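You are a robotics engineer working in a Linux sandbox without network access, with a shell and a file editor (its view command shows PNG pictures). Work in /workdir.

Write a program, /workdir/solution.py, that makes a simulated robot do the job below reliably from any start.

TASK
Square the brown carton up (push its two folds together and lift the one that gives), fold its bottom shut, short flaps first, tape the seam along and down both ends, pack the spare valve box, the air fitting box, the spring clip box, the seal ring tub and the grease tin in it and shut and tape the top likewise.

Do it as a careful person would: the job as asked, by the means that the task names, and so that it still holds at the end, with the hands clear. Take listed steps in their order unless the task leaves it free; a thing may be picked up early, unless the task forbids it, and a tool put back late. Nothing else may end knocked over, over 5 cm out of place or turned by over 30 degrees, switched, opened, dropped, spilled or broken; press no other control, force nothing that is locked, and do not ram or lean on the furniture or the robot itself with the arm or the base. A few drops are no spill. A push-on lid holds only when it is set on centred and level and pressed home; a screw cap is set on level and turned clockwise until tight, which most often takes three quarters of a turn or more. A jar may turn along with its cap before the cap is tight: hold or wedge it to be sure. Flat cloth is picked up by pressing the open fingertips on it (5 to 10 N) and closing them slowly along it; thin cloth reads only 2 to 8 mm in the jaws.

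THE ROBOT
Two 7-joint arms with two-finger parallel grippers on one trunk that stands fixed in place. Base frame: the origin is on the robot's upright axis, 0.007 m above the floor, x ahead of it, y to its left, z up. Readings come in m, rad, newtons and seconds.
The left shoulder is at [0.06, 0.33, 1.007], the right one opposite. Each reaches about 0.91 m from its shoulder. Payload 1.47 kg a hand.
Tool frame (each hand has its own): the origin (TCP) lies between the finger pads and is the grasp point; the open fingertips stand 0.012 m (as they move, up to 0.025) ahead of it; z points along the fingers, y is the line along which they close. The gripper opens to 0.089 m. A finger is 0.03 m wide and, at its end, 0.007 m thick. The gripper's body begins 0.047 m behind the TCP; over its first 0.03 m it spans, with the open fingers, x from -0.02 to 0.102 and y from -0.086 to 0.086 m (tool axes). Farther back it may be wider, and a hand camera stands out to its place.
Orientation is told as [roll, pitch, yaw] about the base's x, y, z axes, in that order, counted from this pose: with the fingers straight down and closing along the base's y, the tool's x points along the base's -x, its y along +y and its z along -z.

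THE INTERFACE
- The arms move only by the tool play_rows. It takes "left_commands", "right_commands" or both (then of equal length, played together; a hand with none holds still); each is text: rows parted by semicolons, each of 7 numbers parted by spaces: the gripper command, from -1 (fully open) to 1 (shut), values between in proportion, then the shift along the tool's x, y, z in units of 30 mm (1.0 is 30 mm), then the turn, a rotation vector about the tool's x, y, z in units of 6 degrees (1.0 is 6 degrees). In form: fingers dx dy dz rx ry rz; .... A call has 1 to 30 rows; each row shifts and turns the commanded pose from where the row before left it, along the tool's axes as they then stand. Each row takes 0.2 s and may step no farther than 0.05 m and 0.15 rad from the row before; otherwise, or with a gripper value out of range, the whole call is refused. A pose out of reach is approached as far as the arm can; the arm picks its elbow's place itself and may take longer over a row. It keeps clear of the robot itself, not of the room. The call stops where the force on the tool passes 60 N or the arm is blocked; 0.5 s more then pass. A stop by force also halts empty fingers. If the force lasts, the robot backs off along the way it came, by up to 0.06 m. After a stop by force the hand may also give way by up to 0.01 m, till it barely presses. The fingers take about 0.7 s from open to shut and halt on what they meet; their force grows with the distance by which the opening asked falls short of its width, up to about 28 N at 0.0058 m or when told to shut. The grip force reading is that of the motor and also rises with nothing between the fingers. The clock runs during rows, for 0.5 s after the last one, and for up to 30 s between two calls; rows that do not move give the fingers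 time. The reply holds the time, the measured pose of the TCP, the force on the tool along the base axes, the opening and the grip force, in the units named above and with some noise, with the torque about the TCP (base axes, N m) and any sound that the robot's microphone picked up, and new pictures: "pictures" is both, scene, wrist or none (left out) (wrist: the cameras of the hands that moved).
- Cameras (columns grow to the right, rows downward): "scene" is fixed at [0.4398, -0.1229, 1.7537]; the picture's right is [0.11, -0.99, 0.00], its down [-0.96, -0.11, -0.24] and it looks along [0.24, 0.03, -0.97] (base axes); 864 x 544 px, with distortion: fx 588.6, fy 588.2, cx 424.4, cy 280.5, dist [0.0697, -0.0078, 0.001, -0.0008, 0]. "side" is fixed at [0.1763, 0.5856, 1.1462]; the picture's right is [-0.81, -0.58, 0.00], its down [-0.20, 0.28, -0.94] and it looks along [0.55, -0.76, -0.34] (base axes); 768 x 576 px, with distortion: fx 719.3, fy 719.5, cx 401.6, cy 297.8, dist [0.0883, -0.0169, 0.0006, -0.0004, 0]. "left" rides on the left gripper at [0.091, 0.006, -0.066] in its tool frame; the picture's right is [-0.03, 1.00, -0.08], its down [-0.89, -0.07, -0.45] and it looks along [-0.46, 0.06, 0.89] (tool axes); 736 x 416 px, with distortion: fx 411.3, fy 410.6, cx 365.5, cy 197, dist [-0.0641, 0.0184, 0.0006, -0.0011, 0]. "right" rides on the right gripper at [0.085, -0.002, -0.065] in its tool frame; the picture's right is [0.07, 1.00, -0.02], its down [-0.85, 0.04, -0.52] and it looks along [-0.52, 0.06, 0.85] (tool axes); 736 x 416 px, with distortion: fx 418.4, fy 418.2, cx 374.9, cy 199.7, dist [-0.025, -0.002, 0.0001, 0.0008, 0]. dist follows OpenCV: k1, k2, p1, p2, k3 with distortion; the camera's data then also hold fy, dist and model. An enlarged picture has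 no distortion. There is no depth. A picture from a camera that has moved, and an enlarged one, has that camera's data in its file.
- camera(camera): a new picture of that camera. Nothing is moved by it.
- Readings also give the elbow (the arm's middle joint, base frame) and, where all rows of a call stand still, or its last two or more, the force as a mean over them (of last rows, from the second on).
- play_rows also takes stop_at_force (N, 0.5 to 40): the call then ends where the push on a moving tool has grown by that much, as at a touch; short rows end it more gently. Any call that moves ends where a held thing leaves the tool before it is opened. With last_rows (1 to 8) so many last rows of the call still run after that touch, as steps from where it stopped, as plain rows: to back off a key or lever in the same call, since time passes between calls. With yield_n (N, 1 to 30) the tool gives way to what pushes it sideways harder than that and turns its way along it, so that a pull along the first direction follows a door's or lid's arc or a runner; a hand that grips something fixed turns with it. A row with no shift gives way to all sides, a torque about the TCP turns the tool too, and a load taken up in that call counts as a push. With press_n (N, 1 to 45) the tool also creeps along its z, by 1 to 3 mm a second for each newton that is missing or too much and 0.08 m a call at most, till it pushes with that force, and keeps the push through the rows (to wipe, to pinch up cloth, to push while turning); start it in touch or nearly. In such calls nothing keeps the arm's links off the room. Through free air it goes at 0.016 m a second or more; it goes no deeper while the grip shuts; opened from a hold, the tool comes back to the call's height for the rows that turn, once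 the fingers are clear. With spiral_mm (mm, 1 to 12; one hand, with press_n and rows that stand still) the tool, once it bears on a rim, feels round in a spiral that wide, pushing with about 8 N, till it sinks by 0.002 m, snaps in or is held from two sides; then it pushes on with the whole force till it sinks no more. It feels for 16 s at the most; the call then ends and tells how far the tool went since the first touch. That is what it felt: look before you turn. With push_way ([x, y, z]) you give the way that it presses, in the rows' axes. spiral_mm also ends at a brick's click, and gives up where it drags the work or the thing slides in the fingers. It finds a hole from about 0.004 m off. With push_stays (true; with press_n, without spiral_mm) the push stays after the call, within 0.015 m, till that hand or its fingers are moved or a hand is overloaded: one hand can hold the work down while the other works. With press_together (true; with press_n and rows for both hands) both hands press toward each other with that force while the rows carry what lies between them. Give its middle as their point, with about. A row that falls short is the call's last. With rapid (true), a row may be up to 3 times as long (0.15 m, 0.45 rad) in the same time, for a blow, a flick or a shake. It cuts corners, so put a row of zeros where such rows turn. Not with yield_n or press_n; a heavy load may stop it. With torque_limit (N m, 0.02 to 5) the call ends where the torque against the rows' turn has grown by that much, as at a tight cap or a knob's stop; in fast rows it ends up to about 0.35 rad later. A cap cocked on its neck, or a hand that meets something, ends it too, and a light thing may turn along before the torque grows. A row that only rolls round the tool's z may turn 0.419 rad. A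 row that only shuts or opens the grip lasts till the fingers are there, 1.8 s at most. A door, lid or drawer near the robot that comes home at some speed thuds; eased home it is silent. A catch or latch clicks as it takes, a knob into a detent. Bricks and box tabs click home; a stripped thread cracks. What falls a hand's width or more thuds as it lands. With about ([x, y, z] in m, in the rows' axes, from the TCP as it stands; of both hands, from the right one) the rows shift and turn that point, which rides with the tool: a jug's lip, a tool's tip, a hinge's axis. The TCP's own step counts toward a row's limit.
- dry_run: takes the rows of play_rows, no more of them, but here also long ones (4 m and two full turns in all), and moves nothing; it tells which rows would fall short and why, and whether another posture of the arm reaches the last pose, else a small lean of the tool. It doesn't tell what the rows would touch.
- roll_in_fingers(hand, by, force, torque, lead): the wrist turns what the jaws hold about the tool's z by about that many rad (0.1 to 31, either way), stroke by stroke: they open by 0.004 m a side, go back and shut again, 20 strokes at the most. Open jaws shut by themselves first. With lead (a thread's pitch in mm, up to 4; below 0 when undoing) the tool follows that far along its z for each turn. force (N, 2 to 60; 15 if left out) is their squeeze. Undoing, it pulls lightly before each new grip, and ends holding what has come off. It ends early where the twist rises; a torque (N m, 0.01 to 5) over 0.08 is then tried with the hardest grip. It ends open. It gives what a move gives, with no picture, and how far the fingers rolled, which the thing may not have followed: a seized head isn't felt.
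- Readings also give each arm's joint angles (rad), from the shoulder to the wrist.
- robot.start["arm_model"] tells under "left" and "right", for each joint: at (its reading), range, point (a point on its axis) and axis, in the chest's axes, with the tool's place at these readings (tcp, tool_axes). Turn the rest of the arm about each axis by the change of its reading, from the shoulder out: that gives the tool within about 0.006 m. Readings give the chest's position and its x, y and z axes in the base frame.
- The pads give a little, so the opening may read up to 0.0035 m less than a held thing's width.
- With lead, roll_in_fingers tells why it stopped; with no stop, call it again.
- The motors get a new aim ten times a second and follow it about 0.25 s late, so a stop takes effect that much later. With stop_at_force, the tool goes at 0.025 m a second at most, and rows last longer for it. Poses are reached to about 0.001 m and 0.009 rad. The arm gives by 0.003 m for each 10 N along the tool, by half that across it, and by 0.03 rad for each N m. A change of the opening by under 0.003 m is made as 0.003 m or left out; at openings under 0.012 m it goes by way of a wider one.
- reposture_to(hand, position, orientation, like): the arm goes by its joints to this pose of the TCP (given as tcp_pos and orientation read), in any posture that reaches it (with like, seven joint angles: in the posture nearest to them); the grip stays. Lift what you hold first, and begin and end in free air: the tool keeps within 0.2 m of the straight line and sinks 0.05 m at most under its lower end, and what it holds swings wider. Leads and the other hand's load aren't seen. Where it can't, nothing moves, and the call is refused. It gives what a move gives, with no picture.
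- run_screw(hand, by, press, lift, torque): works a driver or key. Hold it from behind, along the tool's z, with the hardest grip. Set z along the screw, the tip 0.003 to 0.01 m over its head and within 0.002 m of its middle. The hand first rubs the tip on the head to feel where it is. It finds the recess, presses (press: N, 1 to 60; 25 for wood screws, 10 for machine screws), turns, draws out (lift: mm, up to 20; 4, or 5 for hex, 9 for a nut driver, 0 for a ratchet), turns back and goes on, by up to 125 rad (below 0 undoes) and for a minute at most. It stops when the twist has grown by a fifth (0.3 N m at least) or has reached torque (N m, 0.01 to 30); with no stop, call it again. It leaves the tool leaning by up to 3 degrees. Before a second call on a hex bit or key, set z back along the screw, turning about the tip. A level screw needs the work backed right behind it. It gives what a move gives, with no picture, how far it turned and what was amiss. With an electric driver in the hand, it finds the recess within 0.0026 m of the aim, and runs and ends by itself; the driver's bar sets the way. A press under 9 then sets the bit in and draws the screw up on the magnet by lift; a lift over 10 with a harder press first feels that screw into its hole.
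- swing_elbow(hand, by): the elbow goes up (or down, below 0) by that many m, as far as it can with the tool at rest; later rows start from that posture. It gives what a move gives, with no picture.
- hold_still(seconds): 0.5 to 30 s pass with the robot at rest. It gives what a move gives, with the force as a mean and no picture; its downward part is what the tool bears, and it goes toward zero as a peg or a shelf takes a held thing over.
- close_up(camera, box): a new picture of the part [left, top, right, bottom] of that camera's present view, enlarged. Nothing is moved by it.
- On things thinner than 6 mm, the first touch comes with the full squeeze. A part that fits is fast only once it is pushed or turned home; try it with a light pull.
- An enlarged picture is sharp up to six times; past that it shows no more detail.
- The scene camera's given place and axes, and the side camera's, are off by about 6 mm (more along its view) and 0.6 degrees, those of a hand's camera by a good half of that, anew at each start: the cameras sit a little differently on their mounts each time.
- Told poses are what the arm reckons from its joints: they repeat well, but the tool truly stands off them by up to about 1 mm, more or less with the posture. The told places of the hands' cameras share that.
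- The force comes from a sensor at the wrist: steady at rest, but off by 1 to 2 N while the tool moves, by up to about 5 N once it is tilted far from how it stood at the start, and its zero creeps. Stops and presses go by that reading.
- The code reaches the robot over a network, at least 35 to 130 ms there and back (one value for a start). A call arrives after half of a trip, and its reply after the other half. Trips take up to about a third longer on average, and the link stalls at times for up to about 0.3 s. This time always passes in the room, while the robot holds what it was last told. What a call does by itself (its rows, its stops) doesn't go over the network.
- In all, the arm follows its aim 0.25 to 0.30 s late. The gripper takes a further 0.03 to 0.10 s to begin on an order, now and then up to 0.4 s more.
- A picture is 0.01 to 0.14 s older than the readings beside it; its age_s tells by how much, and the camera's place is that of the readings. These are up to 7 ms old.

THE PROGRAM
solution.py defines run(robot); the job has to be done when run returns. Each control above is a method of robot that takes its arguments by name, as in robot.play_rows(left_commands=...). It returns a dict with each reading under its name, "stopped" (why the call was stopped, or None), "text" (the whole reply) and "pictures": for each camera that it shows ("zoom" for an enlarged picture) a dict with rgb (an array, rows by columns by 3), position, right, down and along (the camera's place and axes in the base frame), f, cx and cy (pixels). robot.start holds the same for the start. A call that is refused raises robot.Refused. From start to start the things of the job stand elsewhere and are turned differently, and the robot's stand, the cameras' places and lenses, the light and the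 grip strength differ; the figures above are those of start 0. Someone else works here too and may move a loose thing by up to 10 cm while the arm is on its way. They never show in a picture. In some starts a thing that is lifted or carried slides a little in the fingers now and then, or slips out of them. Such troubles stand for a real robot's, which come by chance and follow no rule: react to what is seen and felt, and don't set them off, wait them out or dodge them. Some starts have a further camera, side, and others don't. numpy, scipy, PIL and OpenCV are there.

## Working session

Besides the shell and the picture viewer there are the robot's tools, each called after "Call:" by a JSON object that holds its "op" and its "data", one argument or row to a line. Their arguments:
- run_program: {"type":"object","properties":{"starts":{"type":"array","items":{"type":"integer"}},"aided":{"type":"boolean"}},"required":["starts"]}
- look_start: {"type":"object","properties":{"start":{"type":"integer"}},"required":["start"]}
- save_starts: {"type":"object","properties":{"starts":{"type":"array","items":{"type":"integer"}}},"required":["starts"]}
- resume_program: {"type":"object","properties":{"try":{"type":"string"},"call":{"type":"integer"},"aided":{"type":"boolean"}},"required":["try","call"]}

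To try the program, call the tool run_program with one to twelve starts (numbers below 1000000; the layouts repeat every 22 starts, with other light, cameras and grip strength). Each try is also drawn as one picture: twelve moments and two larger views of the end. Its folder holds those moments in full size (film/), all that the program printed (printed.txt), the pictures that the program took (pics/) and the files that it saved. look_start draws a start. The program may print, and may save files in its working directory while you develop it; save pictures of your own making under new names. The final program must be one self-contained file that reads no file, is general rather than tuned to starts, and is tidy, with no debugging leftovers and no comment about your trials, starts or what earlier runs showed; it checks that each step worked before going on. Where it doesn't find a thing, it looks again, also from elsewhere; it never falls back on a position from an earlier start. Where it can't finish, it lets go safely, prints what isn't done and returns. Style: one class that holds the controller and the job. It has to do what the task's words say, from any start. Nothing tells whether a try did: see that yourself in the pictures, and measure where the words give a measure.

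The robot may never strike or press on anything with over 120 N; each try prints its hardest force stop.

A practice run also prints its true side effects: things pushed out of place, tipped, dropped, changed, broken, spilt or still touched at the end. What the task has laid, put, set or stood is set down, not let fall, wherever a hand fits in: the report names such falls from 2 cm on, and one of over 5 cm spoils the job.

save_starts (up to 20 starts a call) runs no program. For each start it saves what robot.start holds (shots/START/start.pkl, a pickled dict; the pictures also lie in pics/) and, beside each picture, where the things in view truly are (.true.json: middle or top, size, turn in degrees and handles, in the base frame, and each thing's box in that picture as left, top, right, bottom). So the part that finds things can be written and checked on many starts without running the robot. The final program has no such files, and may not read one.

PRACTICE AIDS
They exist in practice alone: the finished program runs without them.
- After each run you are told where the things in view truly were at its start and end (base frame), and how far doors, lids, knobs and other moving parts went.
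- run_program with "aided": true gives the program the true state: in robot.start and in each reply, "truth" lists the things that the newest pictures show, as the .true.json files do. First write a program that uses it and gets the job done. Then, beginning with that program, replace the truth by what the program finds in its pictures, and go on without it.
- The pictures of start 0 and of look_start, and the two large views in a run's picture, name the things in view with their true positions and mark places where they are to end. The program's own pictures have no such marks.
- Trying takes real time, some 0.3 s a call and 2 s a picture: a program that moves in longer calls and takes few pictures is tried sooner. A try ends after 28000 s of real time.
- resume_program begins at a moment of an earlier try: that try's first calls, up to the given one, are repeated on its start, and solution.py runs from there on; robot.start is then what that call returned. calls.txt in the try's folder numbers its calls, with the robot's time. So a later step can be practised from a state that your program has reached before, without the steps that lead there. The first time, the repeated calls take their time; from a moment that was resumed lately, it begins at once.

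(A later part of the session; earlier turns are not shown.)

View /workdir/runs/092_start376/film.png

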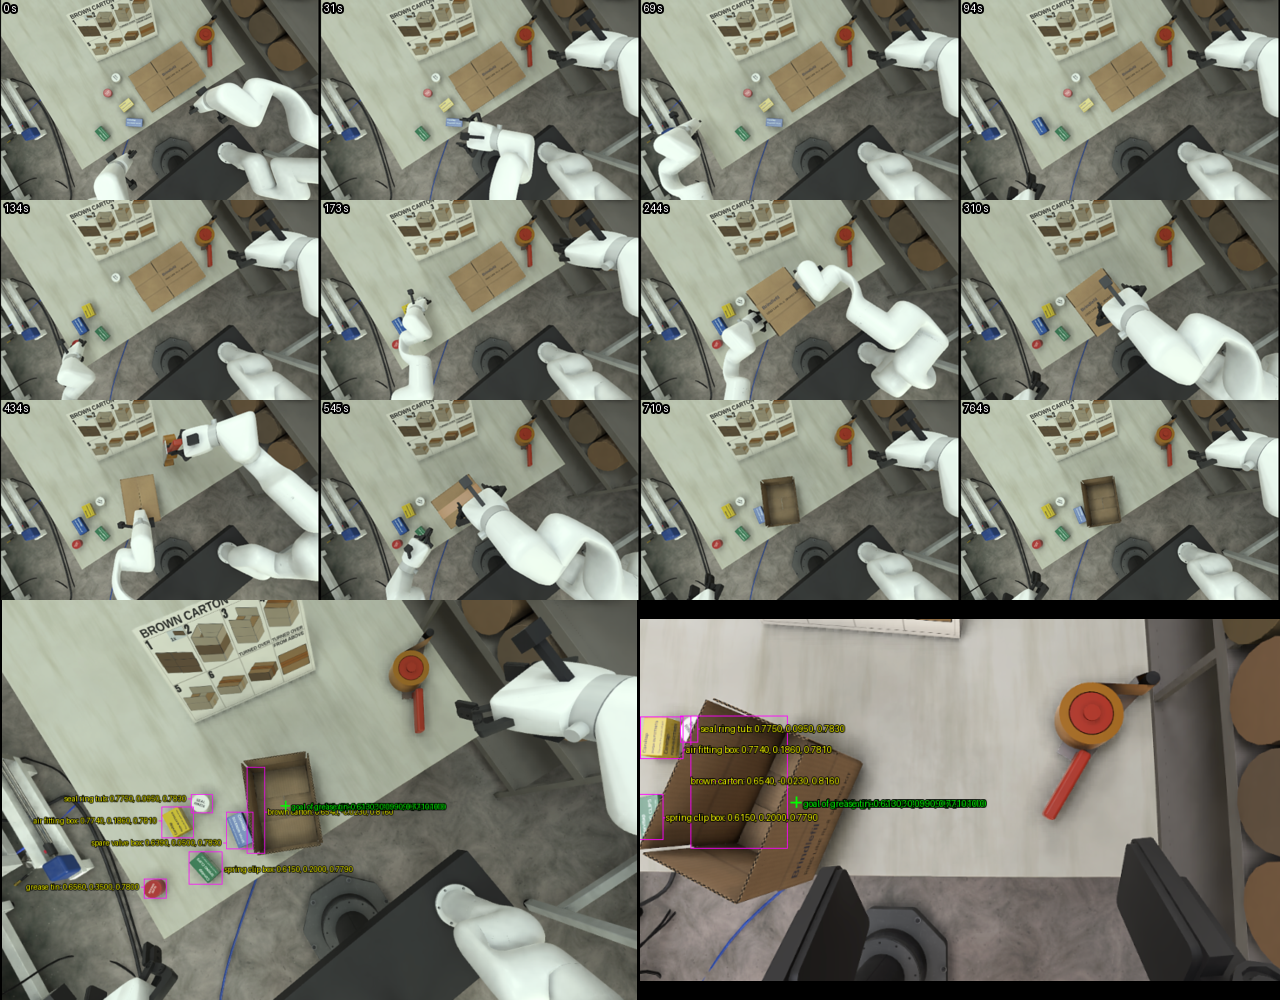

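```bash
cd /workdir; grep -n "    def " src/d_job.py src/c_see.py | cut -c1-110
```

```text
src/d_job.py:4:    def get_bearings(self):
src/d_job.py:25:    def feel_table(self):
src/d_job.py:39:    def table_points(self, margin):
src/d_job.py:45:    def inside_table(self, points):
src/d_job.py:48:    def carton(self):
src/d_job.py:54:    def standing_carton(self):
src/d_job.py:57:    def others(self, name):
src/d_job.py:62:    def grip_pose(item, heading, pitch, lead=0):
src/d_job.py:67:    def room_for_hand(pose, item, obstacles):
src/d_job.py:71:    def plan_grip(self, item, obstacles, pitches, lead=0, least_room=0.002):
src/d_job.py:85:    def out_of_the_way(self, item, margin=0):
src/d_job.py:90:    def ready_to_pack(self, name, items):
src/d_job.py:96:    def plan_parking(self, name, pitch, obstacles, choosy):
src/d_job.py:118:    def plan_pull(self, item, obstacles):
src/d_job.py:131:    def make_room(self):
src/d_job.py:142:    def rearrange(self, names):
src/d_job.py:164:    def put_aside(self, name, *keep_free):
src/d_job.py:176:    def pull(self, name, point):
src/d_job.py:196:    def draw_in(self, item):
src/d_job.py:198:        def hands(x, gap, back=0, lift=0):
src/d_job.py:219:    def pick(self, name, heading, pitch, lead=0):
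src/d_job.py:235:    def grip(self, item):
src/d_job.py:251:    def set_down(self, item, pose, dodge):
src/d_job.py:267:    def park(self, name, parked, pitch):
src/d_job.py:275:    def halfway(self, pose):
src/d_job.py:284:    def at(self, along, across, height):
src/d_job.py:288:    def square_up(self):
src/d_job.py:299:    def at_folds(self, angle, force, across=(0, 0)):
src/d_job.py:308:    def room_by_gun(self, pose, opening):
src/d_job.py:316:    def plan_clasp(self):
src/d_job.py:326:    def nudge_sleeve(self):
src/d_job.py:338:    def open_sleeve(self):
src/d_job.py:368:    def set_creases(self):
src/d_job.py:377:        def on_fold(angle, gap=0.003):
src/d_job.py:381:        def on_wall(angle, gap=BOARD):
src/d_job.py:399:    def clasp(point, heading, pitch, inward, gap):
src/d_job.py:404:    def tip_over(self, *rests):
src/d_job.py:406:        def hands(foot, heading, height, tipped, gap):
src/d_job.py:430:    def turn_askew(self):
src/d_job.py:432:        def pinch(part):
src/d_job.py:453:    def turn_shut(self, goal):
src/d_job.py:455:        def hands(part, gap, lift=0):
src/d_job.py:472:    def stand_bottom_up(self):
src/d_job.py:478:    def stand_upright(self):
src/d_job.py:490:    def on_short_flap(self, end, angle, radius, across):
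src/d_job.py:497:    def on_long_flap(self, hand, angle, inset=None, gap=0):
src/d_job.py:508:    def fold_shut(self):
src/d_job.py:518:    def fold_short_flaps(self):
src/d_job.py:523:        def near_flap(angle, gap=0):
src/d_job.py:527:        def far_flap(angle, gap=0):
src/d_job.py:551:    def fold_long_flaps(self):
src/d_job.py:564:    def shut_long_flaps(self):
src/d_job.py:572:    def close_seam(self):
src/d_job.py:582:    def hold_seam(self):
src/d_job.py:595:    def holding_gun(self, gun):
src/d_job.py:600:    def roller_at(self, along, height, slope, across=0):
src/d_job.py:607:    def take_gun(self):
src/d_job.py:628:    def remedy_for_gun(self):
src/d_job.py:641:    def grip_handle(self, pose, opening=0.065):
src/d_job.py:651:    def leave_handle(self):
src/d_job.py:656:    def measure_gun_in_hand(self):
src/d_job.py:662:    def pull_gun(self):
src/d_job.py:674:    def drag_gun(self):
src/d_job.py:687:    def swing_gun(self):
src/d_job.py:694:    def fetch_gun(self):
src/d_job.py:724:    def roll_gun_over(self):
src/d_job.py:726:        def on_end(lift, roll, pitch=90):
src/d_job.py:736:    def place_for_gun(self):
src/d_job.py:749:    def put_gun_back(self):
src/d_job.py:756:    def roll_on_wall(self, end, slope, *heights):
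src/d_job.py:773:    def roll_on_seam(self, height, *stops):
src/d_job.py:786:    def roll(self, *way):
src/d_job.py:789:    def raise_gun(self):
src/d_job.py:797:    def lay_strip(self):
src/d_job.py:837:    def tape_seam(self):
src/d_job.py:853:    def tidy_gun(self):
src/d_job.py:864:    def pack(self):
src/d_job.py:873:    def pack_item(self, name):
src/d_job.py:887:    def backing_pose(self):
src/d_job.py:892:    def backs_carton(self):
src/d_job.py:895:    def back_up_carton(self):
src/d_job.py:904:    def leave_carton(self):
src/d_job.py:908:    def put_in(self, name):
src/d_job.py:932:    def sweep(self, item, along, pitch):
src/d_job.py:936:        def finger(across, lift, roll):
src/d_job.py:949:    def steps(self):
src/d_job.py:962:    def persist(self, step, tries):
src/d_job.py:976:    def let_go(self, hand):
src/d_job.py:990:    def do_job(self):
src/c_see.py:4:    def find_edges(self, pictures):
src/c_see.py:9:        def steps(heading, distances, stretch):
src/c_see.py:29:    def find_item(self, picture, name):
src/c_see.py:41:    def fit_item(self, picture, outline, kind):
src/c_see.py:52:            def item(x, y, heading, scale):
src/c_see.py:57:            def shape(*numbers):
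src/c_see.py:69:    def white_spots(self, picture, height, measure):
src/c_see.py:82:        def around(radius):
src/c_see.py:88:    def find_by_lid(self, picture, width, height):
src/c_see.py:90:        def lid(x, y, scale):
src/c_see.py:107:    def fit_white_patch(self, picture, name, measure):
src/c_see.py:124:    def fit_carton(self, pictures, shape, guesses, spread):
src/c_see.py:139:    def find_sleeve(self, *pictures):
src/c_see.py:141:        def shape(x, y, heading, angle, sag):
src/c_see.py:148:        def guesses(pixel):
src/c_see.py:155:    def find_carton(self, picture, shut):
src/c_see.py:159:        def shape(x, y, heading, shear, splay):
src/c_see.py:164:        def guesses(pixel):
src/c_see.py:171:    def find_gun_parts(self, picture, height):
src/c_see.py:175:        def hub(x, y):
src/c_see.py:178:        def handle(x, y, heading):
src/c_see.py:193:    def find_gun(self, picture, handle_seen=0):
src/c_see.py:209:    def find_standing_gun(self, picture):
src/c_see.py:220:    def find_gun_in_hand(self, picture):
src/c_see.py:224:        def hub(*slip):
src/c_see.py:234:    def shows_tape(self, picture, places):
src/c_see.py:248:    def picture(self, camera, open_hand=True):
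src/c_see.py:257:    def pictures_from(self, hand, *poses):
src/c_see.py:265:    def calibrate(self, hand):
src/c_see.py:275:    def look_for_items(self):
src/c_see.py:295:    def look_closely(self, hand, name, pose):
src/c_see.py:310:    def overlook_carton(self):
src/c_see.py:316:    def look_at_sleeve(self):
src/c_see.py:324:    def look_at_carton(self, shut):
src/c_see.py:330:    def look_at_seam(self):
src/c_see.py:337:    def look_for_gun(self):
src/c_see.py:350:    def look_closely_at_gun(self):
src/c_see.py:356:    def tape_is_laid(self):
```

```bash
cd /workdir && sed -n 36,283p src/d_job.py
```

```text
        self.table = (position + rotation @ [-0.0135, 0, TIP[2] - 0.002])[2] - 0.0025
        self.shift("left", 0.1 * Z)

    def table_points(self, margin):
        """A grid over the left part of the table."""
        points = np.array([(x, y, self.table) for x in np.arange(0.46, 0.9, 0.015)
                           for y in np.arange(-0.1, 0.5, 0.015)])
        return points[self.inside_table(points) > margin]

    def inside_table(self, points):
        return np.min([points @ normal - distance for normal, distance in self.edges], axis=0)

    def carton(self):
        """The carton as it is while items are handled: flat at first, and later standing on the spot."""
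        if self.middle == ON_SIDE:
            return block(self.at(-HALF_WIDTH, 0, 0), self.heading, (0.42, 0.275, 0.013))
        return self.standing_carton()

    def standing_carton(self):
        return block(self.spot, self.askew, (0.26, 0.19, 0.2))

    def others(self, name):
        """The other items and the carton."""
        return [item for other, item in self.items.items() if other != name] + [self.carton()]

    @staticmethod
    def grip_pose(item, heading, pitch, lead=0):
        point = item["foot"] + lead * level(heading) + (item["size"][2] - 0.008) * Z
        return placed(point, tool(heading, pitch), np.array([0, 0, 0.012]))

    @staticmethod
    def room_for_hand(pose, item, obstacles):
        points = hand_points(pose, item["size"][1] + 0.016)
        return min([distance_to(thing, points).min() for thing in obstacles], default=1)

    def plan_grip(self, item, obstacles, pitches, lead=0, least_room=0.002):
        """The heading and pitch from which the left hand takes an item best, or None."""
        bearing = self.bearing("left", item["foot"])
        headings = bearing + np.arange(-90, 91, 15) if item["round"] else item["heading"] + np.array([0, 180])
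        choices = []
        for heading, pitch in itertools.product(headings, pitches):
            pose = self.grip_pose(item, heading, pitch, lead)
            aside = abs(wrap(heading - bearing))
            if aside < 125 and self.within_reach("left", pose) and self.within_reach("left", shifted(pose, 0.1 * Z)):
                room = self.room_for_hand(pose, item, obstacles)
                if room > least_room:
                    choices.append((min(room, 0.015) - 3e-5 * (aside + abs(pitch)), heading, pitch))
        return max(choices)[1:] if choices else None

    def out_of_the_way(self, item, margin=0):
        """Whether an item is clear of the room that the carton and the hands at its ends take up."""
        x, y, _ = (outline_of(item) - self.spot).T
        return np.all(y > np.interp(x, [0.08, 0.2], [0.18, 0.14]) + margin)

    def ready_to_pack(self, name, items):
        """Whether an item is out of the carton's way and can be gripped as its slot asks."""
        item, kind = items[name], ITEMS[name]
        obstacles = [self.standing_carton()] + [items[other] for other in items if other != name]
        return self.out_of_the_way(item) and bool(self.plan_grip(item, obstacles, [kind["pitch"]], kind["lead"]))

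    def plan_parking(self, name, pitch, obstacles, choosy):
        """A place out of the way for an item, or None; if choosy, one where it is ready to pack and hinders none."""
        ready = [name] + [other for other in self.items if other != name and self.ready_to_pack(other, self.items)]
        points = self.table_points(0.035)
        points = points[(points[:, 1] > self.spot[1] + 0.18) & (distance_to(self.items[name], points) > 0)
                        & (np.min([distance_to(thing, points) for thing in obstacles], axis=0) > 0.03)]
        ranges = np.linalg.norm((points - self.arms["left"]["points"][0])[:, :2], axis=1)
        cost = np.abs(ranges - 0.66 - 0.004 * ITEMS[name]["pitch"]) + 0.3 * np.abs(points[:, 1] - 0.28)
        for room, aside in itertools.product((0.012, 0.004), (0, 30, -30, 60, -60, 90)):
            for point in points[np.argsort(cost)]:
                item = dict(self.items[name], foot=point, heading=self.bearing("left", point) + aside)
                outline, pose = outline_of(item), self.grip_pose(item, item["heading"], pitch)
                if not (self.within_reach("left", shifted(pose, 0.1 * Z + 0.008 * X))
                        and self.inside_table(outline).min() > 0.008 + room and self.out_of_the_way(item, 0.008)
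                        and min(distance_to(thing, outline).min() for thing in obstacles) > 0.01 + room
                        and self.room_for_hand(pose, item, obstacles) > room):
                    continue
                grown = dict(item, size=np.add(item["size"], (room, room, 0)), foot=point + 0.008 * X)
                if not choosy or all(self.ready_to_pack(other, {**self.items, name: grown}) for other in ready):
                    return item
        return None

    def plan_pull(self, item, obstacles):
        """The nearest place to which an item can be slid and where it can then be gripped, or None."""
        points, outline = self.table_points(0.07), outline_of(item)
        points = points[np.argsort(np.linalg.norm(points - item["foot"], axis=1))][4:]
        for gap, point in itertools.product((0.012, 0), points):
            path = np.vstack([outline + part * (point - item["foot"]) for part in np.linspace(0.1, 1, 10)])
            beyond = dict(item, foot=point + 0.025 * level(self.bearing("left", point)))
            if (all(distance_to(thing, path).min() > gap for thing in obstacles)
                    and self.plan_grip(dict(item, foot=point), obstacles, (10, 25), least_room=0.01)
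                    and self.plan_grip(beyond, [], (10, 25))):
                return point
        return None

    def make_room(self):
        """Puts aside the items that are in the carton's way or too far off to be gripped."""
        for _ in range(12):
            self.look_for_items()
            waiting = [name for name, item in self.items.items()
                       if not (self.out_of_the_way(item) and self.plan_grip(item, [], PITCHES))]
            if not waiting:
                return
            self.rearrange(waiting)
        raise RuntimeError("the items could not be put aside")

    def rearrange(self, names):
        """Parks one of these items. If none can be gripped, it slides one clear, or else clears a lane for that."""
        names = sorted(names, key=lambda name: self.items[name]["foot"][0])
        if any(map(self.put_aside, names)):
            return
        for name in names:
            point = self.plan_pull(self.items[name], self.others(name))
            if point is not None:
                self.pull(name, point)
                return
        for name in names:
            foot, point = self.items[name]["foot"], self.plan_pull(self.items[name], [self.carton()])
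            if point is None:
                continue
            way = point - foot
            lane = block(foot + way / 2, heading_of(way), (np.linalg.norm(way) + 0.14, 0.14, 0.005))
            gaps = {other: distance_to(lane, outline_of(item)).min()
                    for other, item in self.items.items() if other != name}
            if any(self.put_aside(other, lane) for other in sorted(gaps, key=gaps.get)):
                return
        raise RuntimeError("these cannot be reached or put aside: " + ", ".join(names))

    def put_aside(self, name, *keep_free):
        """Moves an item to a parking place; returns whether there is a way to do that."""
        obstacles = [*self.others(name), *keep_free]
        for choosy, room, pitch in itertools.product((True, False), (0.01, 0.002), PITCHES):
            grip = self.plan_grip(self.items[name], obstacles, [pitch], least_room=room)
            parked = grip and self.plan_parking(name, pitch, obstacles, choosy)
            if parked:
                if self.pick(name, *grip):
                    self.park(name, parked, pitch)
                return True
        return False

    def pull(self, name, point):
        """Slides an item to a point with one hand or, if that gets no hold on it, nearer with both.

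        Once the carton stands, it bars the right hand's way.
        """
        foot, bars = self.items[name]["foot"], [] if self.middle == ON_SIDE else [self.standing_carton()]
        hand = "left" if foot[1] > 0 or bars else "right"
        if not self.look_closely(hand, name, self.grip_pose(self.items[name], self.bearing(hand, foot), 45, -0.03)):
            return
        item, behind = self.items[name], np.arange(0, 0.07, 0.002)
        way = point - item["foot"]
        to_edge = behind[distance_to(item, item["foot"] - np.outer(behind, unit(way))) < 0.003].max()
        pose = self.hooking(hand, item["foot"] + min(item["size"]) * Z, to_edge, way, *bars)
        if self.overreach(hand, pose) < STRETCH:
            self.drag(hand, pose, way, press=7)
        self.rest(hand)
        self.look_for_items()
        if np.linalg.norm(self.items[name]["foot"] - item["foot"]) < 0.015 and not bars:
            self.draw_in(self.items[name])

    def draw_in(self, item):
        """Slides an item nearer between the fingertips of both hands, which need not get behind it for that."""
        def hands(x, gap, back=0, lift=0):
            outline, z = outline_of(item), self.table + 0.027 + lift
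            ys = outline[np.abs(outline[:, 0] - x) < 0.006, 1]
            return [touching(np.array([x - back, y + side * gap, z]), side * Y, tool(-28 * side, 58))
                    for side, y in ((1, ys.max()), (-1, ys.min()))]

        x = min(item["foot"][0] - np.arange(0, 0.022, 0.003),
                key=lambda x: max(STRETCH - 0.002, *map(self.overreach, HANDS, hands(x, -0.004))))
        for hand, pose in zip(HANDS, hands(x, 0.04, 0.03, 0.1)):
            self.travel(hand, pose)
            self.fingers(hand, 0)
        self.move_pairs([hands(x, 0.025, 0, 0.05)], speed=0.07)
        self.move_pairs([hands(x, 0.025, 0, 0.005)], stop_at_force=4)
        if max(self.pose(hand)[0][2] for hand in HANDS) < hands(x, 0, 0, 0.016)[0][0][2]:
            self.move_pairs([hands(x, 0.02), hands(x, -0.005), hands(x, -0.005, 0.06), hands(x, 0.025, 0.06)],
                            speed=0.04)
        self.move_pairs([hands(x, 0.04, 0.06, 0.1)])
        self.rest("right")
        self.look_at_sleeve()
        self.rest("right")

    def pick(self, name, heading, pitch, lead=0):
        """Lifts an item with the left hand, unless it is no longer where it was; returns whether it did."""
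        if not self.look_closely("left", name, self.grip_pose(self.items[name], heading, pitch)):
            return False
        item = self.items[name]
        if not item["round"]:
            heading += wrap(2 * (item["heading"] - heading)) / 2
        pose = self.grip_pose(item, heading, pitch, lead)
        self.opening["left"] = max(item["size"][1:]) + 0.016
        self.move(left=[shifted(pose, 0.055 * Z), shifted(pose, 0.032 * Z)], speed=0.12)
        if self.move(left=pose, stop_at_force=5):
            raise RuntimeError(f"the fingers do not get round the {name}")
        self.grip(item)
        self.move(left=shifted(pose, 0.07 * Z), speed=0.12)
        return True

    def grip(self, item):
        """Closes the left fingers on an item; on a box no harder than it takes, since its card would crush.

        A box may lie on either of its long faces, so its larger width is tried first.
        """
        widths = [item["size"][1]] if item["round"] else sorted(item["size"][1:], reverse=True)
        squeezes = [widths[0] - 0.02] if item["round"] else (0.0026, 0.0038, 0.005, 0.0062)
        for width, squeeze in itertools.product(widths, squeezes):
            self.fingers("left", width - squeeze)
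            if self.now["left_finger_force"] > 5.5:
                self.holding["left"] = True
                item["size"][1:] = self.now["left_opening"] + 0.001, item["size"][1:].sum() - width
                return
            self.fingers("left", width + 0.004)
        raise RuntimeError("an item was not felt between the fingers")

    def set_down(self, item, pose, dodge):
        """Lowers the held item to a pose and lets go; if it meets something on the way, it dodges by a vector.

        Where dodging does not help, the item only hangs askew in the fingers, and goes to its own place after all.
        """
        dodged = 0
        for dodges in (0, 1, 2, 0):
            if dodges != dodged:
                self.shift("left", 0.006 * Z, (dodges - dodged) * dodge, speed=0.04)
                dodged = dodges
            self.move(left=shifted(pose, dodges * dodge - 0.008 * Z), stop_at_force=3)
            if self.pose("left")[0][2] - pose[0][2] < 0.014:
                break
        self.holding["left"] = False
        self.fingers("left", item["size"][1] + 0.007)

    def park(self, name, parked, pitch):
        parked["size"] = self.items[name]["size"]
        pose = self.grip_pose(parked, parked["heading"], pitch)
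        self.move(left=[self.halfway(shifted(pose, 0.07 * Z)), shifted(pose, 0.07 * Z), shifted(pose, 0.03 * Z)])
        self.set_down(parked, pose, -0.025 * Y)
        self.shift("left", 0.1 * Z)
        self.items[name] = parked

    def halfway(self, pose):
        """A pose halfway to another, by which the left hand turns the way that its wrist allows."""
        position, rotation = self.aim["left"]
        bearing = self.bearing("left", position)
        here, there = (wrap(heading_of(axes[:, 0]) - bearing) for axes in (rotation, pose[1]))
        return (position + pose[0]) / 2, turn(Z, (there - here) / 2) @ rotation

    # --------------------------------------------------------------------------------------------- squaring it up
```

```bash
cd /workdir && sed -n 862,1002p src/d_job.py; sed -n 428,489p src/d_job.py; sed -n '355,425p' runs/092_start376/calls.txt | tr '\n' ';'; ls runs/092_start376/pics | tail -22 | tr '\n' ' '
```

```text
    # --------------------------------------------------------------------------------------------------- packing

    def pack(self):
        """Packs the items that are left, while the right hand backs the carton."""
        for name in ITEMS:
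            if name not in self.packed:
                self.look_for_items()
                self.pack_item(name)
        self.leave_carton()
        self.look_at_carton(shut=False)

    def pack_item(self, name):
        kind = ITEMS[name]
        for _ in range(8):
            grip = self.plan_grip(self.items[name], self.others(name), [kind["pitch"]], kind["lead"], 0)
            if not grip:
                self.leave_carton()
                self.rearrange([name])
                continue
            self.back_up_carton()
            if self.pick(name, *grip, kind["lead"]):
                self.put_in(name)
                return
        raise RuntimeError(f"the {name} could not be packed")

    def backing_pose(self):
        """The pose in which the right fingertips lie against the carton's near long wall."""
        point = self.at(0, -HALF_WIDTH - BOARD - 0.001, 0.08)
        return placed(point, tool(self.heading - 90, 60), np.array([0.0145, 0, 0.012]))

    def backs_carton(self):
        return np.linalg.norm(self.aim["right"][0] - self.backing_pose()[0]) < 0.02

    def back_up_carton(self):
        """Sets the right hand against the carton, so that it cannot be pushed that way."""
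        away, pose = level(self.heading - 90), self.backing_pose()
        if not self.backs_carton():
            self.travel("right", shifted(pose, 0.17 * Z - 0.06 * away))
            self.opening["right"] = OPEN
            self.move(right=shifted(pose, -0.03 * away))
        self.move(right=pose, speed=0.04)

    def leave_carton(self):
        if self.backs_carton():
            self.shift("right", -0.06 * level(self.heading - 90), 0.17 * Z)

    def put_in(self, name):
        """Carries the held item over the flaps, lowers it into the middle of the carton and on into its slot."""
        kind, far = ITEMS[name], self.heading - 180
        item = dict(self.items[name], foot=self.at(*kind["slot"], 2 * BOARD))
        slot = self.grip_pose(item, far + kind["turn"], kind["pitch"], kind["lead"])
        gate = (self.at(0, 0, 0.275), tool(far, 18))
        way_in = [shifted(gate, -0.08 * Z), shifted(slot, (0.052 if kind["round"] else 0.065) * Z)]
        (x, y, _), rotation = self.aim["left"]
        above = np.array([np.clip(self.spot[0] + 0.03, 0.9 * x, x), y, gate[0][2]])  # well within the table's edge
        self.move(left=self.reachable("left", (above, tool(heading_of(rotation[:, 0]), 18))))
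        try:
            self.move(left=[self.halfway(gate), gate])
            self.move(left=way_in, speed=0.1)
            self.set_down(item, slot, 0.011 * level(self.heading - 90))
        finally:  # an item that slips out over the opening is in the carton too
            over_opening = distance_to(self.standing_carton(), self.pose("left")[0] * [1, 1, 0])[0] < -0.02
            if over_opening and not self.holding["left"]:
                self.packed.append(name)
                del self.items[name]
        self.shift("left", 0.045 * Z, speed=0.08)
        if kind["sweep"]:
            self.sweep(item, *kind["sweep"])
        self.move(left=way_in[::-1] + [gate], speed=0.12)

    def sweep(self, item, along, pitch):
        """Pushes a box over to the near long wall; the fingers rise as they go, so that they do not wedge it."""
        _, width, height = item["size"]

        def finger(across, lift, roll):
            point = self.at(along, across, height + lift + 0.0155 * sin(pitch))
            return placed(point, tool(self.heading - 180, pitch, roll))

        self.fingers("left", 0)
        start, end = width / 2 + 0.015, width + 0.01 - HALF_WIDTH
        self.move(left=finger(start, 0.022, 11), speed=0.08)
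        self.move(left=[finger(start, -0.008, 11), finger(start - 0.008, -0.008, 4), finger(end, -0.002, -8)],
                  stop_at_force=7)
        self.move(left=[finger(end + 0.01, 0.002, -8), finger(0, 0.025, 0)], speed=0.08)

    # --------------------------------------------------------------------------------------------------- the job

    def steps(self):
        """The steps of the job, each with how often it may be begun."""
        return [("find the things", self.get_bearings, 2),
                ("make room", self.make_room, 6),
                ("square the carton up", self.stand_bottom_up, 4),
                ("fold the bottom shut", self.fold_shut, 3),
                ("tape the bottom", self.tape_seam, 6),
                ("stand it upright", self.stand_upright, 3),
                ("pack the items", self.pack, 8),
                ("fold the top shut", self.fold_shut, 3),
                ("tape the top", self.tape_seam, 6),
                ("put the tape gun back", self.tidy_gun, 3)]

    def persist(self, step, tries):
        """Does a step; where that fails, the hands let go, and it is begun anew."""
        for tried in range(tries):
            try:
                if tried:
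                    self.let_go("right")
                    if not self.seam_held:
                        self.let_go("left")
                step()
                return
            except RuntimeError:
                if tried == tries - 1:
                    raise

    def let_go(self, hand):
        """Sets down what a hand holds, and takes the hand up and away."""
        if hand == "left" and self.holding[hand]:
            self.shift(hand, (self.table - self.aim[hand][0][2]) * Z, stop_at_force=3)
            self.holding[hand] = False
            self.fingers(hand, self.now["left_opening"] + 0.012)
        rises = np.arange(0, self.table + 0.34 - self.aim[hand][0][2], 0.02)
        above = [shifted(self.aim[hand], rise * Z) for rise in rises]
        self.move(**{hand: [pose for pose in above if self.within_reach(hand, pose)][-1:]}, speed=0.12)
        if self.holding[hand]:
            self.move(right=self.reachable(hand, shifted(self.aim[hand], 0.08 * Z - 0.03 * X)))
            self.put_gun_back()
        self.rest(hand)

    def do_job(self):
        steps = self.steps()
        for done, (_, step, tries) in enumerate(steps):
            try:
                self.persist(step, tries)
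            except (RuntimeError, self.robot.Refused) as error:
                print(f"Stopped: {error}. Not done:", "; ".join(name for name, *_ in steps[done:]))
                break
        for hand in HANDS[::-1]:
            try:
                self.let_go(hand)
            except (RuntimeError, self.robot.Refused) as error:
                print(f"The {hand} hand is not clear: {error}.")
        self.move_pairs([hands(self.spot, ACROSS, 0.3, 0, 0.08)])

    def turn_askew(self):
        """Turns the open carton on the spot, by its near long flap."""
        def pinch(part):
            heading = self.heading + part * (self.askew - self.heading)
            point = self.foot + part * (self.spot - self.foot) - (HALF_WIDTH + BOARD / 2) * level(heading - 90)
            return point + (self.middle + HALF_HEIGHT + 0.07) * Z, tool(heading - 180)

        for _ in range(4):
            self.look_at_carton(shut=False)
            if np.linalg.norm(self.foot - self.spot) < 0.02 and abs(self.heading - self.askew) < 5:
                return
            self.travel("right", shifted(pinch(0), 0.09 * Z))
            self.fingers("right", 0.06)
            self.move(right=pinch(0), speed=0.1)
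            self.fingers("right", 0)
            lag = 0.045 * level(self.askew) * (self.middle == ON_FLAPS)  # with no bottom yet, its far wall trails
            self.move(right=[shifted(pinch(part), part * lag) for part in np.linspace(0, 1, 7)] + [pinch(1)],
                      speed=0.05, spin=30)
            self.fingers("right", 0.04)
            self.shift("right", 0.09 * Z)
            self.foot, self.heading = self.spot, self.askew
        raise RuntimeError("the carton could not be turned")

    def turn_shut(self, goal):
        """Turns the carton on the spot to a heading, between both hands, once its flaps are folded."""
        def hands(part, gap, lift=0):
            heading = self.heading + part * (goal - self.heading)
            point = self.foot + part * (self.spot - self.foot) - 0.02 * level(heading - 90)
            return self.clasp(point + (self.middle + HALF_HEIGHT - 0.012 + lift) * Z, heading, 40, 0, gap)

        if np.linalg.norm(self.foot - self.spot) < 0.03 and abs(self.heading - goal) < 8:
            return
        for hand, pose in zip(HANDS[::-1], hands(0, 0.022, 0.07)[::-1]):
            self.travel(hand, pose)
            self.fingers(hand, 0)
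        self.move_pairs([hands(0, 0.022, 0.04), hands(0, 0.022), hands(0, -0.001)], speed=0.04)
        self.move_pairs([hands(part, -0.001) for part in np.linspace(0, 1, 11)], speed=0.1, spin=25)
        self.move_pairs([hands(1, 0.025)], speed=0.05)
        self.move_pairs([hands(1, 0.06, 0.1)])
        self.foot, self.heading = self.spot, goal
        self.look_at_carton(shut=True)

    def stand_bottom_up(self):
        if self.middle == ON_SIDE:
            self.square_up()
            self.tip_over(ON_FLAPS)
        self.turn_askew()

    def stand_upright(self):
        if self.middle == ON_FLAPS:
            self.look_at_carton(shut=True)
            self.turn_shut(ACROSS)
            self.tip_over(ON_SIDE, ON_BOTTOM)
        elif self.middle == ON_SIDE:
            self.look_at_sleeve()
            self.tip_over(ON_BOTTOM)
        self.turn_askew()

    # ------------------------------------------------------------------------------------------ folding the flaps

355 652.7 s reposture_to;356 652.8 s camera;357 654.4 s play_rows;358 656.5 s reposture_to;359 657.9 s play_rows;360 660.9 s play_rows;361 662.5 s play_rows;362 663.9 s play_rows;363 666.1 s reposture_to;364 667.5 s play_rows;365 667.6 s camera;366 670.6 s reposture_to;367 670.7 s camera;368 672.4 s play_rows;369 674.2 s play_rows;370 675.3 s play_rows;371 676.6 s play_rows;372 678.4 s play_rows;373 680.6 s play_rows;374 681.8 s play_rows;375 683.0 s play_rows;376 685.6 s reposture_to;377 687.2 s play_rows;378 688.6 s play_rows;379 690.1 s reposture_to;380 691.3 s play_rows;381 691.4 s camera;382 693.2 s play_rows;383 695.1 s play_rows;384 696.1 s play_rows;385 697.4 s play_rows;386 699.2 s play_rows;387 701.4 s play_rows;388 704.2 s play_rows;389 706.6 s reposture_to;390 708.0 s play_rows;391 709.8 s reposture_to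;392 711.0 s play_rows;393 711.1 s camera;394 715.0 s reposture_to;395 715.1 s camera;396 717.9 s play_rows;397 719.7 s reposture_to;398 719.8 s camera;399 723.6 s reposture_to;400 723.7 s camera;401 726.5 s play_rows;402 728.9 s reposture_to;403 729.0 s camera;404 733.6 s reposture_to;405 733.6 s camera;406 737.1 s play_rows;407 738.9 s reposture_to;408 739.0 s camera;409 743.1 s reposture_to;410 743.1 s camera;411 745.8 s play_rows;412 747.5 s reposture_to;413 747.6 s camera;414 751.5 s reposture_to;415 751.5 s camera;416 754.2 s play_rows;417 756.0 s reposture_to;418 756.1 s camera;419 759.8 s reposture_to;420 759.9 s camera;421 762.5 s play_rows;422 764.4 s reposture_to;444_left.json 444_left.png 447_left.json 447_left.png 449_left.json 449_left.png 452_left.json 452_left.png 454_left.json 454_left.png 457_left.json 457_left.png 459_left.json 459_left.png 463_left.json 463_left.png 465_left.json 465_left.png 468_left.json 468_left.png 470_left.json 470_left.png 
```

```bash
cd /workdir && sed -n 1,24p src/d_job.py; sed -n 124,170p src/c_see.py; sed -n 246,330p src/c_see.py; sed -n 308,315p src/d_job.py; cat dev/build.py; cat dev/ed.py
```

```text
    # ------------------------------------------------------------------------------------------ clearing the table

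    def get_bearings(self):
        """Finds the table and what is on it, and picks the spot to work on."""
        for hand in HANDS:
            self.rest(hand)
        self.calibrate("right")
        pictures = self.calibrate("left")
        self.find_edges(pictures)
        self.look_at_sleeve()
        self.rest("right")
        self.look_for_items()
        self.feel_table()
        self.find_edges(pictures)
        self.look_for_gun()
        self.gun_home = self.gun
        normal, distance = self.edges[0]
        x = max(0.615, (distance + 0.07 * normal[1]) / normal[0] + 0.133)
        y = min(-0.05, 0.33 - np.sqrt(max(0.7 ** 2 - (x - 0.06) ** 2, 0)))
        self.spot = np.array([x, y, self.table])
        self.askew = np.interp(x, (0.645, 0.7), (150, 140))  # this keeps its far end within the tape gun's reach
        self.brink = (distance + 0.085) * normal + 0.56 * np.cross(normal, Z)

    def fit_carton(self, pictures, shape, guesses, spread):
        """Fits a shape of the carton to what is brown in the pictures; it is sought about the largest patch too."""
        fits = []
        for colour in (BROWN, PALE_BROWN):
            sights = [(picture, patches(picture, *colour)) for picture in pictures]
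            if sights[0][1]:
                seen = [(picture, np.vstack(outlines)[::2]) for picture, outlines in sights if outlines]
                fits.append(fit_shape(seen, shape, guesses(sights[0][1][0].mean(axis=0)), spread))
        numbers, share = max(fits, key=lambda fit: fit[1], default=(None, 0))
        self.dbg = share, fits and shape(*numbers)
        if share < 0.5:
            return None
        self.foot, self.heading = np.array([*numbers[:2], self.table]), numbers[2]
        return numbers[3]

    def find_sleeve(self, *pictures):
        """Finds the carton while it lies on a long wall; returns the angle by which it is open, or None."""
        def shape(x, y, heading, angle, sag):
            angle = min(angle, 130)
            rise = 2 * HALF_WIDTH * np.array([-cos(angle), 0, sin(angle)]) + BOARD * Z
            foot = np.array([(along * (HALF_LENGTH + BOARD * sin(angle) - 0.001), across * ON_FLAPS, BOARD)
                             for along in (1, -1) for across in (1, -1)])
            return [x, y, self.table - sag] + np.vstack([foot, foot + rise]) @ turn(Z, heading).T

        def guesses(pixel):
            return [(*(on_level(pictures[0], pixel, self.table + 2 * HALF_WIDTH * sin(angle))[0]
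                       + HALF_WIDTH * cos(angle) * level(heading))[:2], heading, angle, 0)
                    for heading in (65, 90, 115) for angle in (2, 35, 85)]

        return self.fit_carton(pictures, shape, guesses, (0.05, 0.05, 30, 30, 0.004))

    def find_carton(self, picture, shut):
        """Finds the carton while it stands; returns by how much it is out of square, or None."""
        height = self.middle + (HALF_HEIGHT + BOARD / 2 if shut else ON_FLAPS - 0.002)

        def shape(x, y, heading, shear, splay):
            foot = np.array([along * (HALF_LENGTH + BOARD) * X + across * (HALF_WIDTH + BOARD) * level(90 + shear)
                             for along in (1, -1) for across in (1, -1)])
            return [x, y, self.table] + np.vstack([foot, foot * (1 + splay) + height * Z]) @ turn(Z, heading).T

        def guesses(pixel):
            x, y, _ = on_level(picture, pixel, self.table + height)[0]
            expected = (*self.foot[:2], self.heading, 0, 0)
            return [expected] + [(x, y, self.heading + twist, 0, 0) for twist in (-40, 0, 40)]

        return self.fit_carton([picture], shape, guesses, (0.05, 0.05, 30, 0.5 if shut else 10, 0.02))

    # --------------------------------------------------------------------------------------------------- looking

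    def picture(self, camera, open_hand=True):
        """A picture with its camera's place and colours corrected."""
        if camera in HANDS and open_hand and self.opening[camera] < OPEN:
            self.fingers(camera, OPEN)
        picture = self.call("camera", camera=camera)["pictures"][camera]
        if camera not in self.whites:
            self.whites[camera] = table_colour(picture, self.table)
        return remounted(balanced(picture, self.whites[camera]), self.mounts.get(camera, np.zeros(6)))

    def pictures_from(self, hand, *poses):
        """Pictures from one pose after another, for as long as they are asked for; the scene camera's comes last."""
        for pose in poses:
            self.travel(hand, pose)
            yield self.picture(hand)
        self.rest(hand)
        yield self.picture("scene")

    def calibrate(self, hand):
        """Finds how far a hand's camera is off its given place, by views from several sides, which it returns."""
        point = np.array([0.64, 0.12 if hand == "left" else -0.42, self.table])
        views = ((45, 25, 0.5), (60, 0, 0.42), (0, -20, 0.36), (0, 0, 0.3),
                 (0, 28, 0.34), (-60, 0, 0.42), (-45, 25, 0.5))
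        poses = [viewing(point, *view) for view in views] + [resting(hand)]
        pictures = list(itertools.islice(self.pictures_from(hand, *poses), len(poses)))
        self.mounts[hand] = mount_error(pictures)
        return [remounted(picture, self.mounts[hand]) for picture in pictures]

    def look_for_items(self):
        """Finds the items that are not yet packed."""
        missing, pictures = [name for name in ITEMS if name not in self.packed], []
        views = ((0.78, 0.1, 0, 18), (0.58, 0.12, 0, 0), (0.7, 0.02, -50, 10), (0.68, 0.25, 50, 0))
        poses = [viewing(np.array([x, y, self.table]), heading, slant, 0.5) for x, y, heading, slant in views]
        for picture in self.pictures_from("left", resting("left"), *poses):
            pictures.append(picture)
            found = {name: item for name in missing if (item := self.find_item(picture, name))}
            self.items.update(found)
            missing = [name for name in missing if name not in found]
            if not missing:
                return
        if missing == [TUB]:
            fits = [fit for picture, measure in itertools.product(pictures[:-1], (np.min, blueness))
                    for fit in self.fit_white_patch(picture, TUB, measure) if fit["share"] > 0.8]
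            if fits:
                self.items[TUB] = best_of(fits)
                return
        raise RuntimeError("not found: " + ", ".join(missing))

    def look_closely(self, hand, name, pose):
        """Measures an item from just short of a pose, and stays there; returns False if it has been moved."""
        near, before = shifted(pose, 0.03 * Z - 0.075 * pose[1][:, 2]), self.items[name]["foot"]
        self.travel(hand, near)
        item = self.find_item(self.picture(hand), name)
        if item and np.linalg.norm(item["foot"] - before) < 0.015:
            self.items[name] = item
            return True
        self.rest(hand)
        self.look_for_items()
        if np.linalg.norm(self.items[name]["foot"] - before) > 0.005:
            return False
        self.travel(hand, near)
        return True

    def overlook_carton(self):
        """Pictures of the work spot from above, the first from straight above."""
        yield from self.pictures_from("right", (self.spot + [-0.05, -0.04, 0.52], tool(0, 33)),
                                      viewing(self.spot + 0.1 * Z, 50, 20, 0.5), resting("right"))
        raise RuntimeError("the carton was not found as it should be")

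    def look_at_sleeve(self):
        """Finds the lying carton and returns how far it is open, which shows best from the left."""
        self.rest("left")
        for picture in self.overlook_carton():
            angle = self.find_sleeve(picture, self.picture("left"))
            if angle is not None:
                return angle

    def look_at_carton(self, shut):
        self.rest("left")
        for picture in self.overlook_carton():
            if self.find_carton(picture, shut) is not None:
                return picture

    def look_at_seam(self):
    def room_by_gun(self, pose, opening):
        """How far the right hand keeps from the gun in a pose."""
        origin, axes = self.gun
        points = np.vstack([hand_points(pose, opening), hand_points(pose, 0.4 * opening)])
        parts = [block(origin + axes @ [x, y, 0], heading_of(axes[:, 0]), (length, width, 0.04), length == width)
                 for x, y, length, width in GUN_PARTS]
        return min(distance_to(part, points).min() for part in parts)

"""build.py final | build.py dev [last] [extra.py]"""
import sys,glob
src=''.join(open(f).read() for f in sorted(glob.glob('/workdir/src/[a-d]_*.py')))
a=sys.argv[1:]; extra=''
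if a[-1].endswith('.py'): extra=open(a.pop()).read()
if a[0]=='final': out=''.join(l for l in src.splitlines(True) if 'self.dbg' not in l)+open('/workdir/src/e_run.py').read()
else: out=src+open('/workdir/dev/shim.py').read()+'LAST=%d\n'%(int(a[1]) if len(a)>1 else 99)
out+=extra
open('/workdir/solution.py','w').write(out); compile(out,'s','exec')
import glob
def rep(a,b,n=1):
    hit=0
    for f in sorted(glob.glob('/workdir/src/*.py'))+['/workdir/dev/shim.py','/workdir/dev/mock2.py']:
        s=open(f).read()
        if a in s: hit+=s.count(a); open(f,'w').write(s.replace(a,b))
    if hit!=n: print('!!',hit,'hits for',a[:70])
def redef(name,text):
    """replace a method or function by name"""
    import re
    for f in sorted(glob.glob('/workdir/src/*.py')):
        s=open(f).read(); m=re.search(r'^( *)def %s\('%name,s,re.M)
        if m and len(m.group(1))<=4:
            e=re.compile(r'\n\n+(?= {0,%d}\S)'%len(m.group(1))).search(s,m.end())
            end=e.start() if e else len(s.rstrip('\n'))
            new=s[:m.start()]+text.strip('\n')+s[end:] if text.strip() else s[:m.start()].rstrip('\n')+s[end:]
            open(f,'w').write(new); return
    print('!! no def',name)
```

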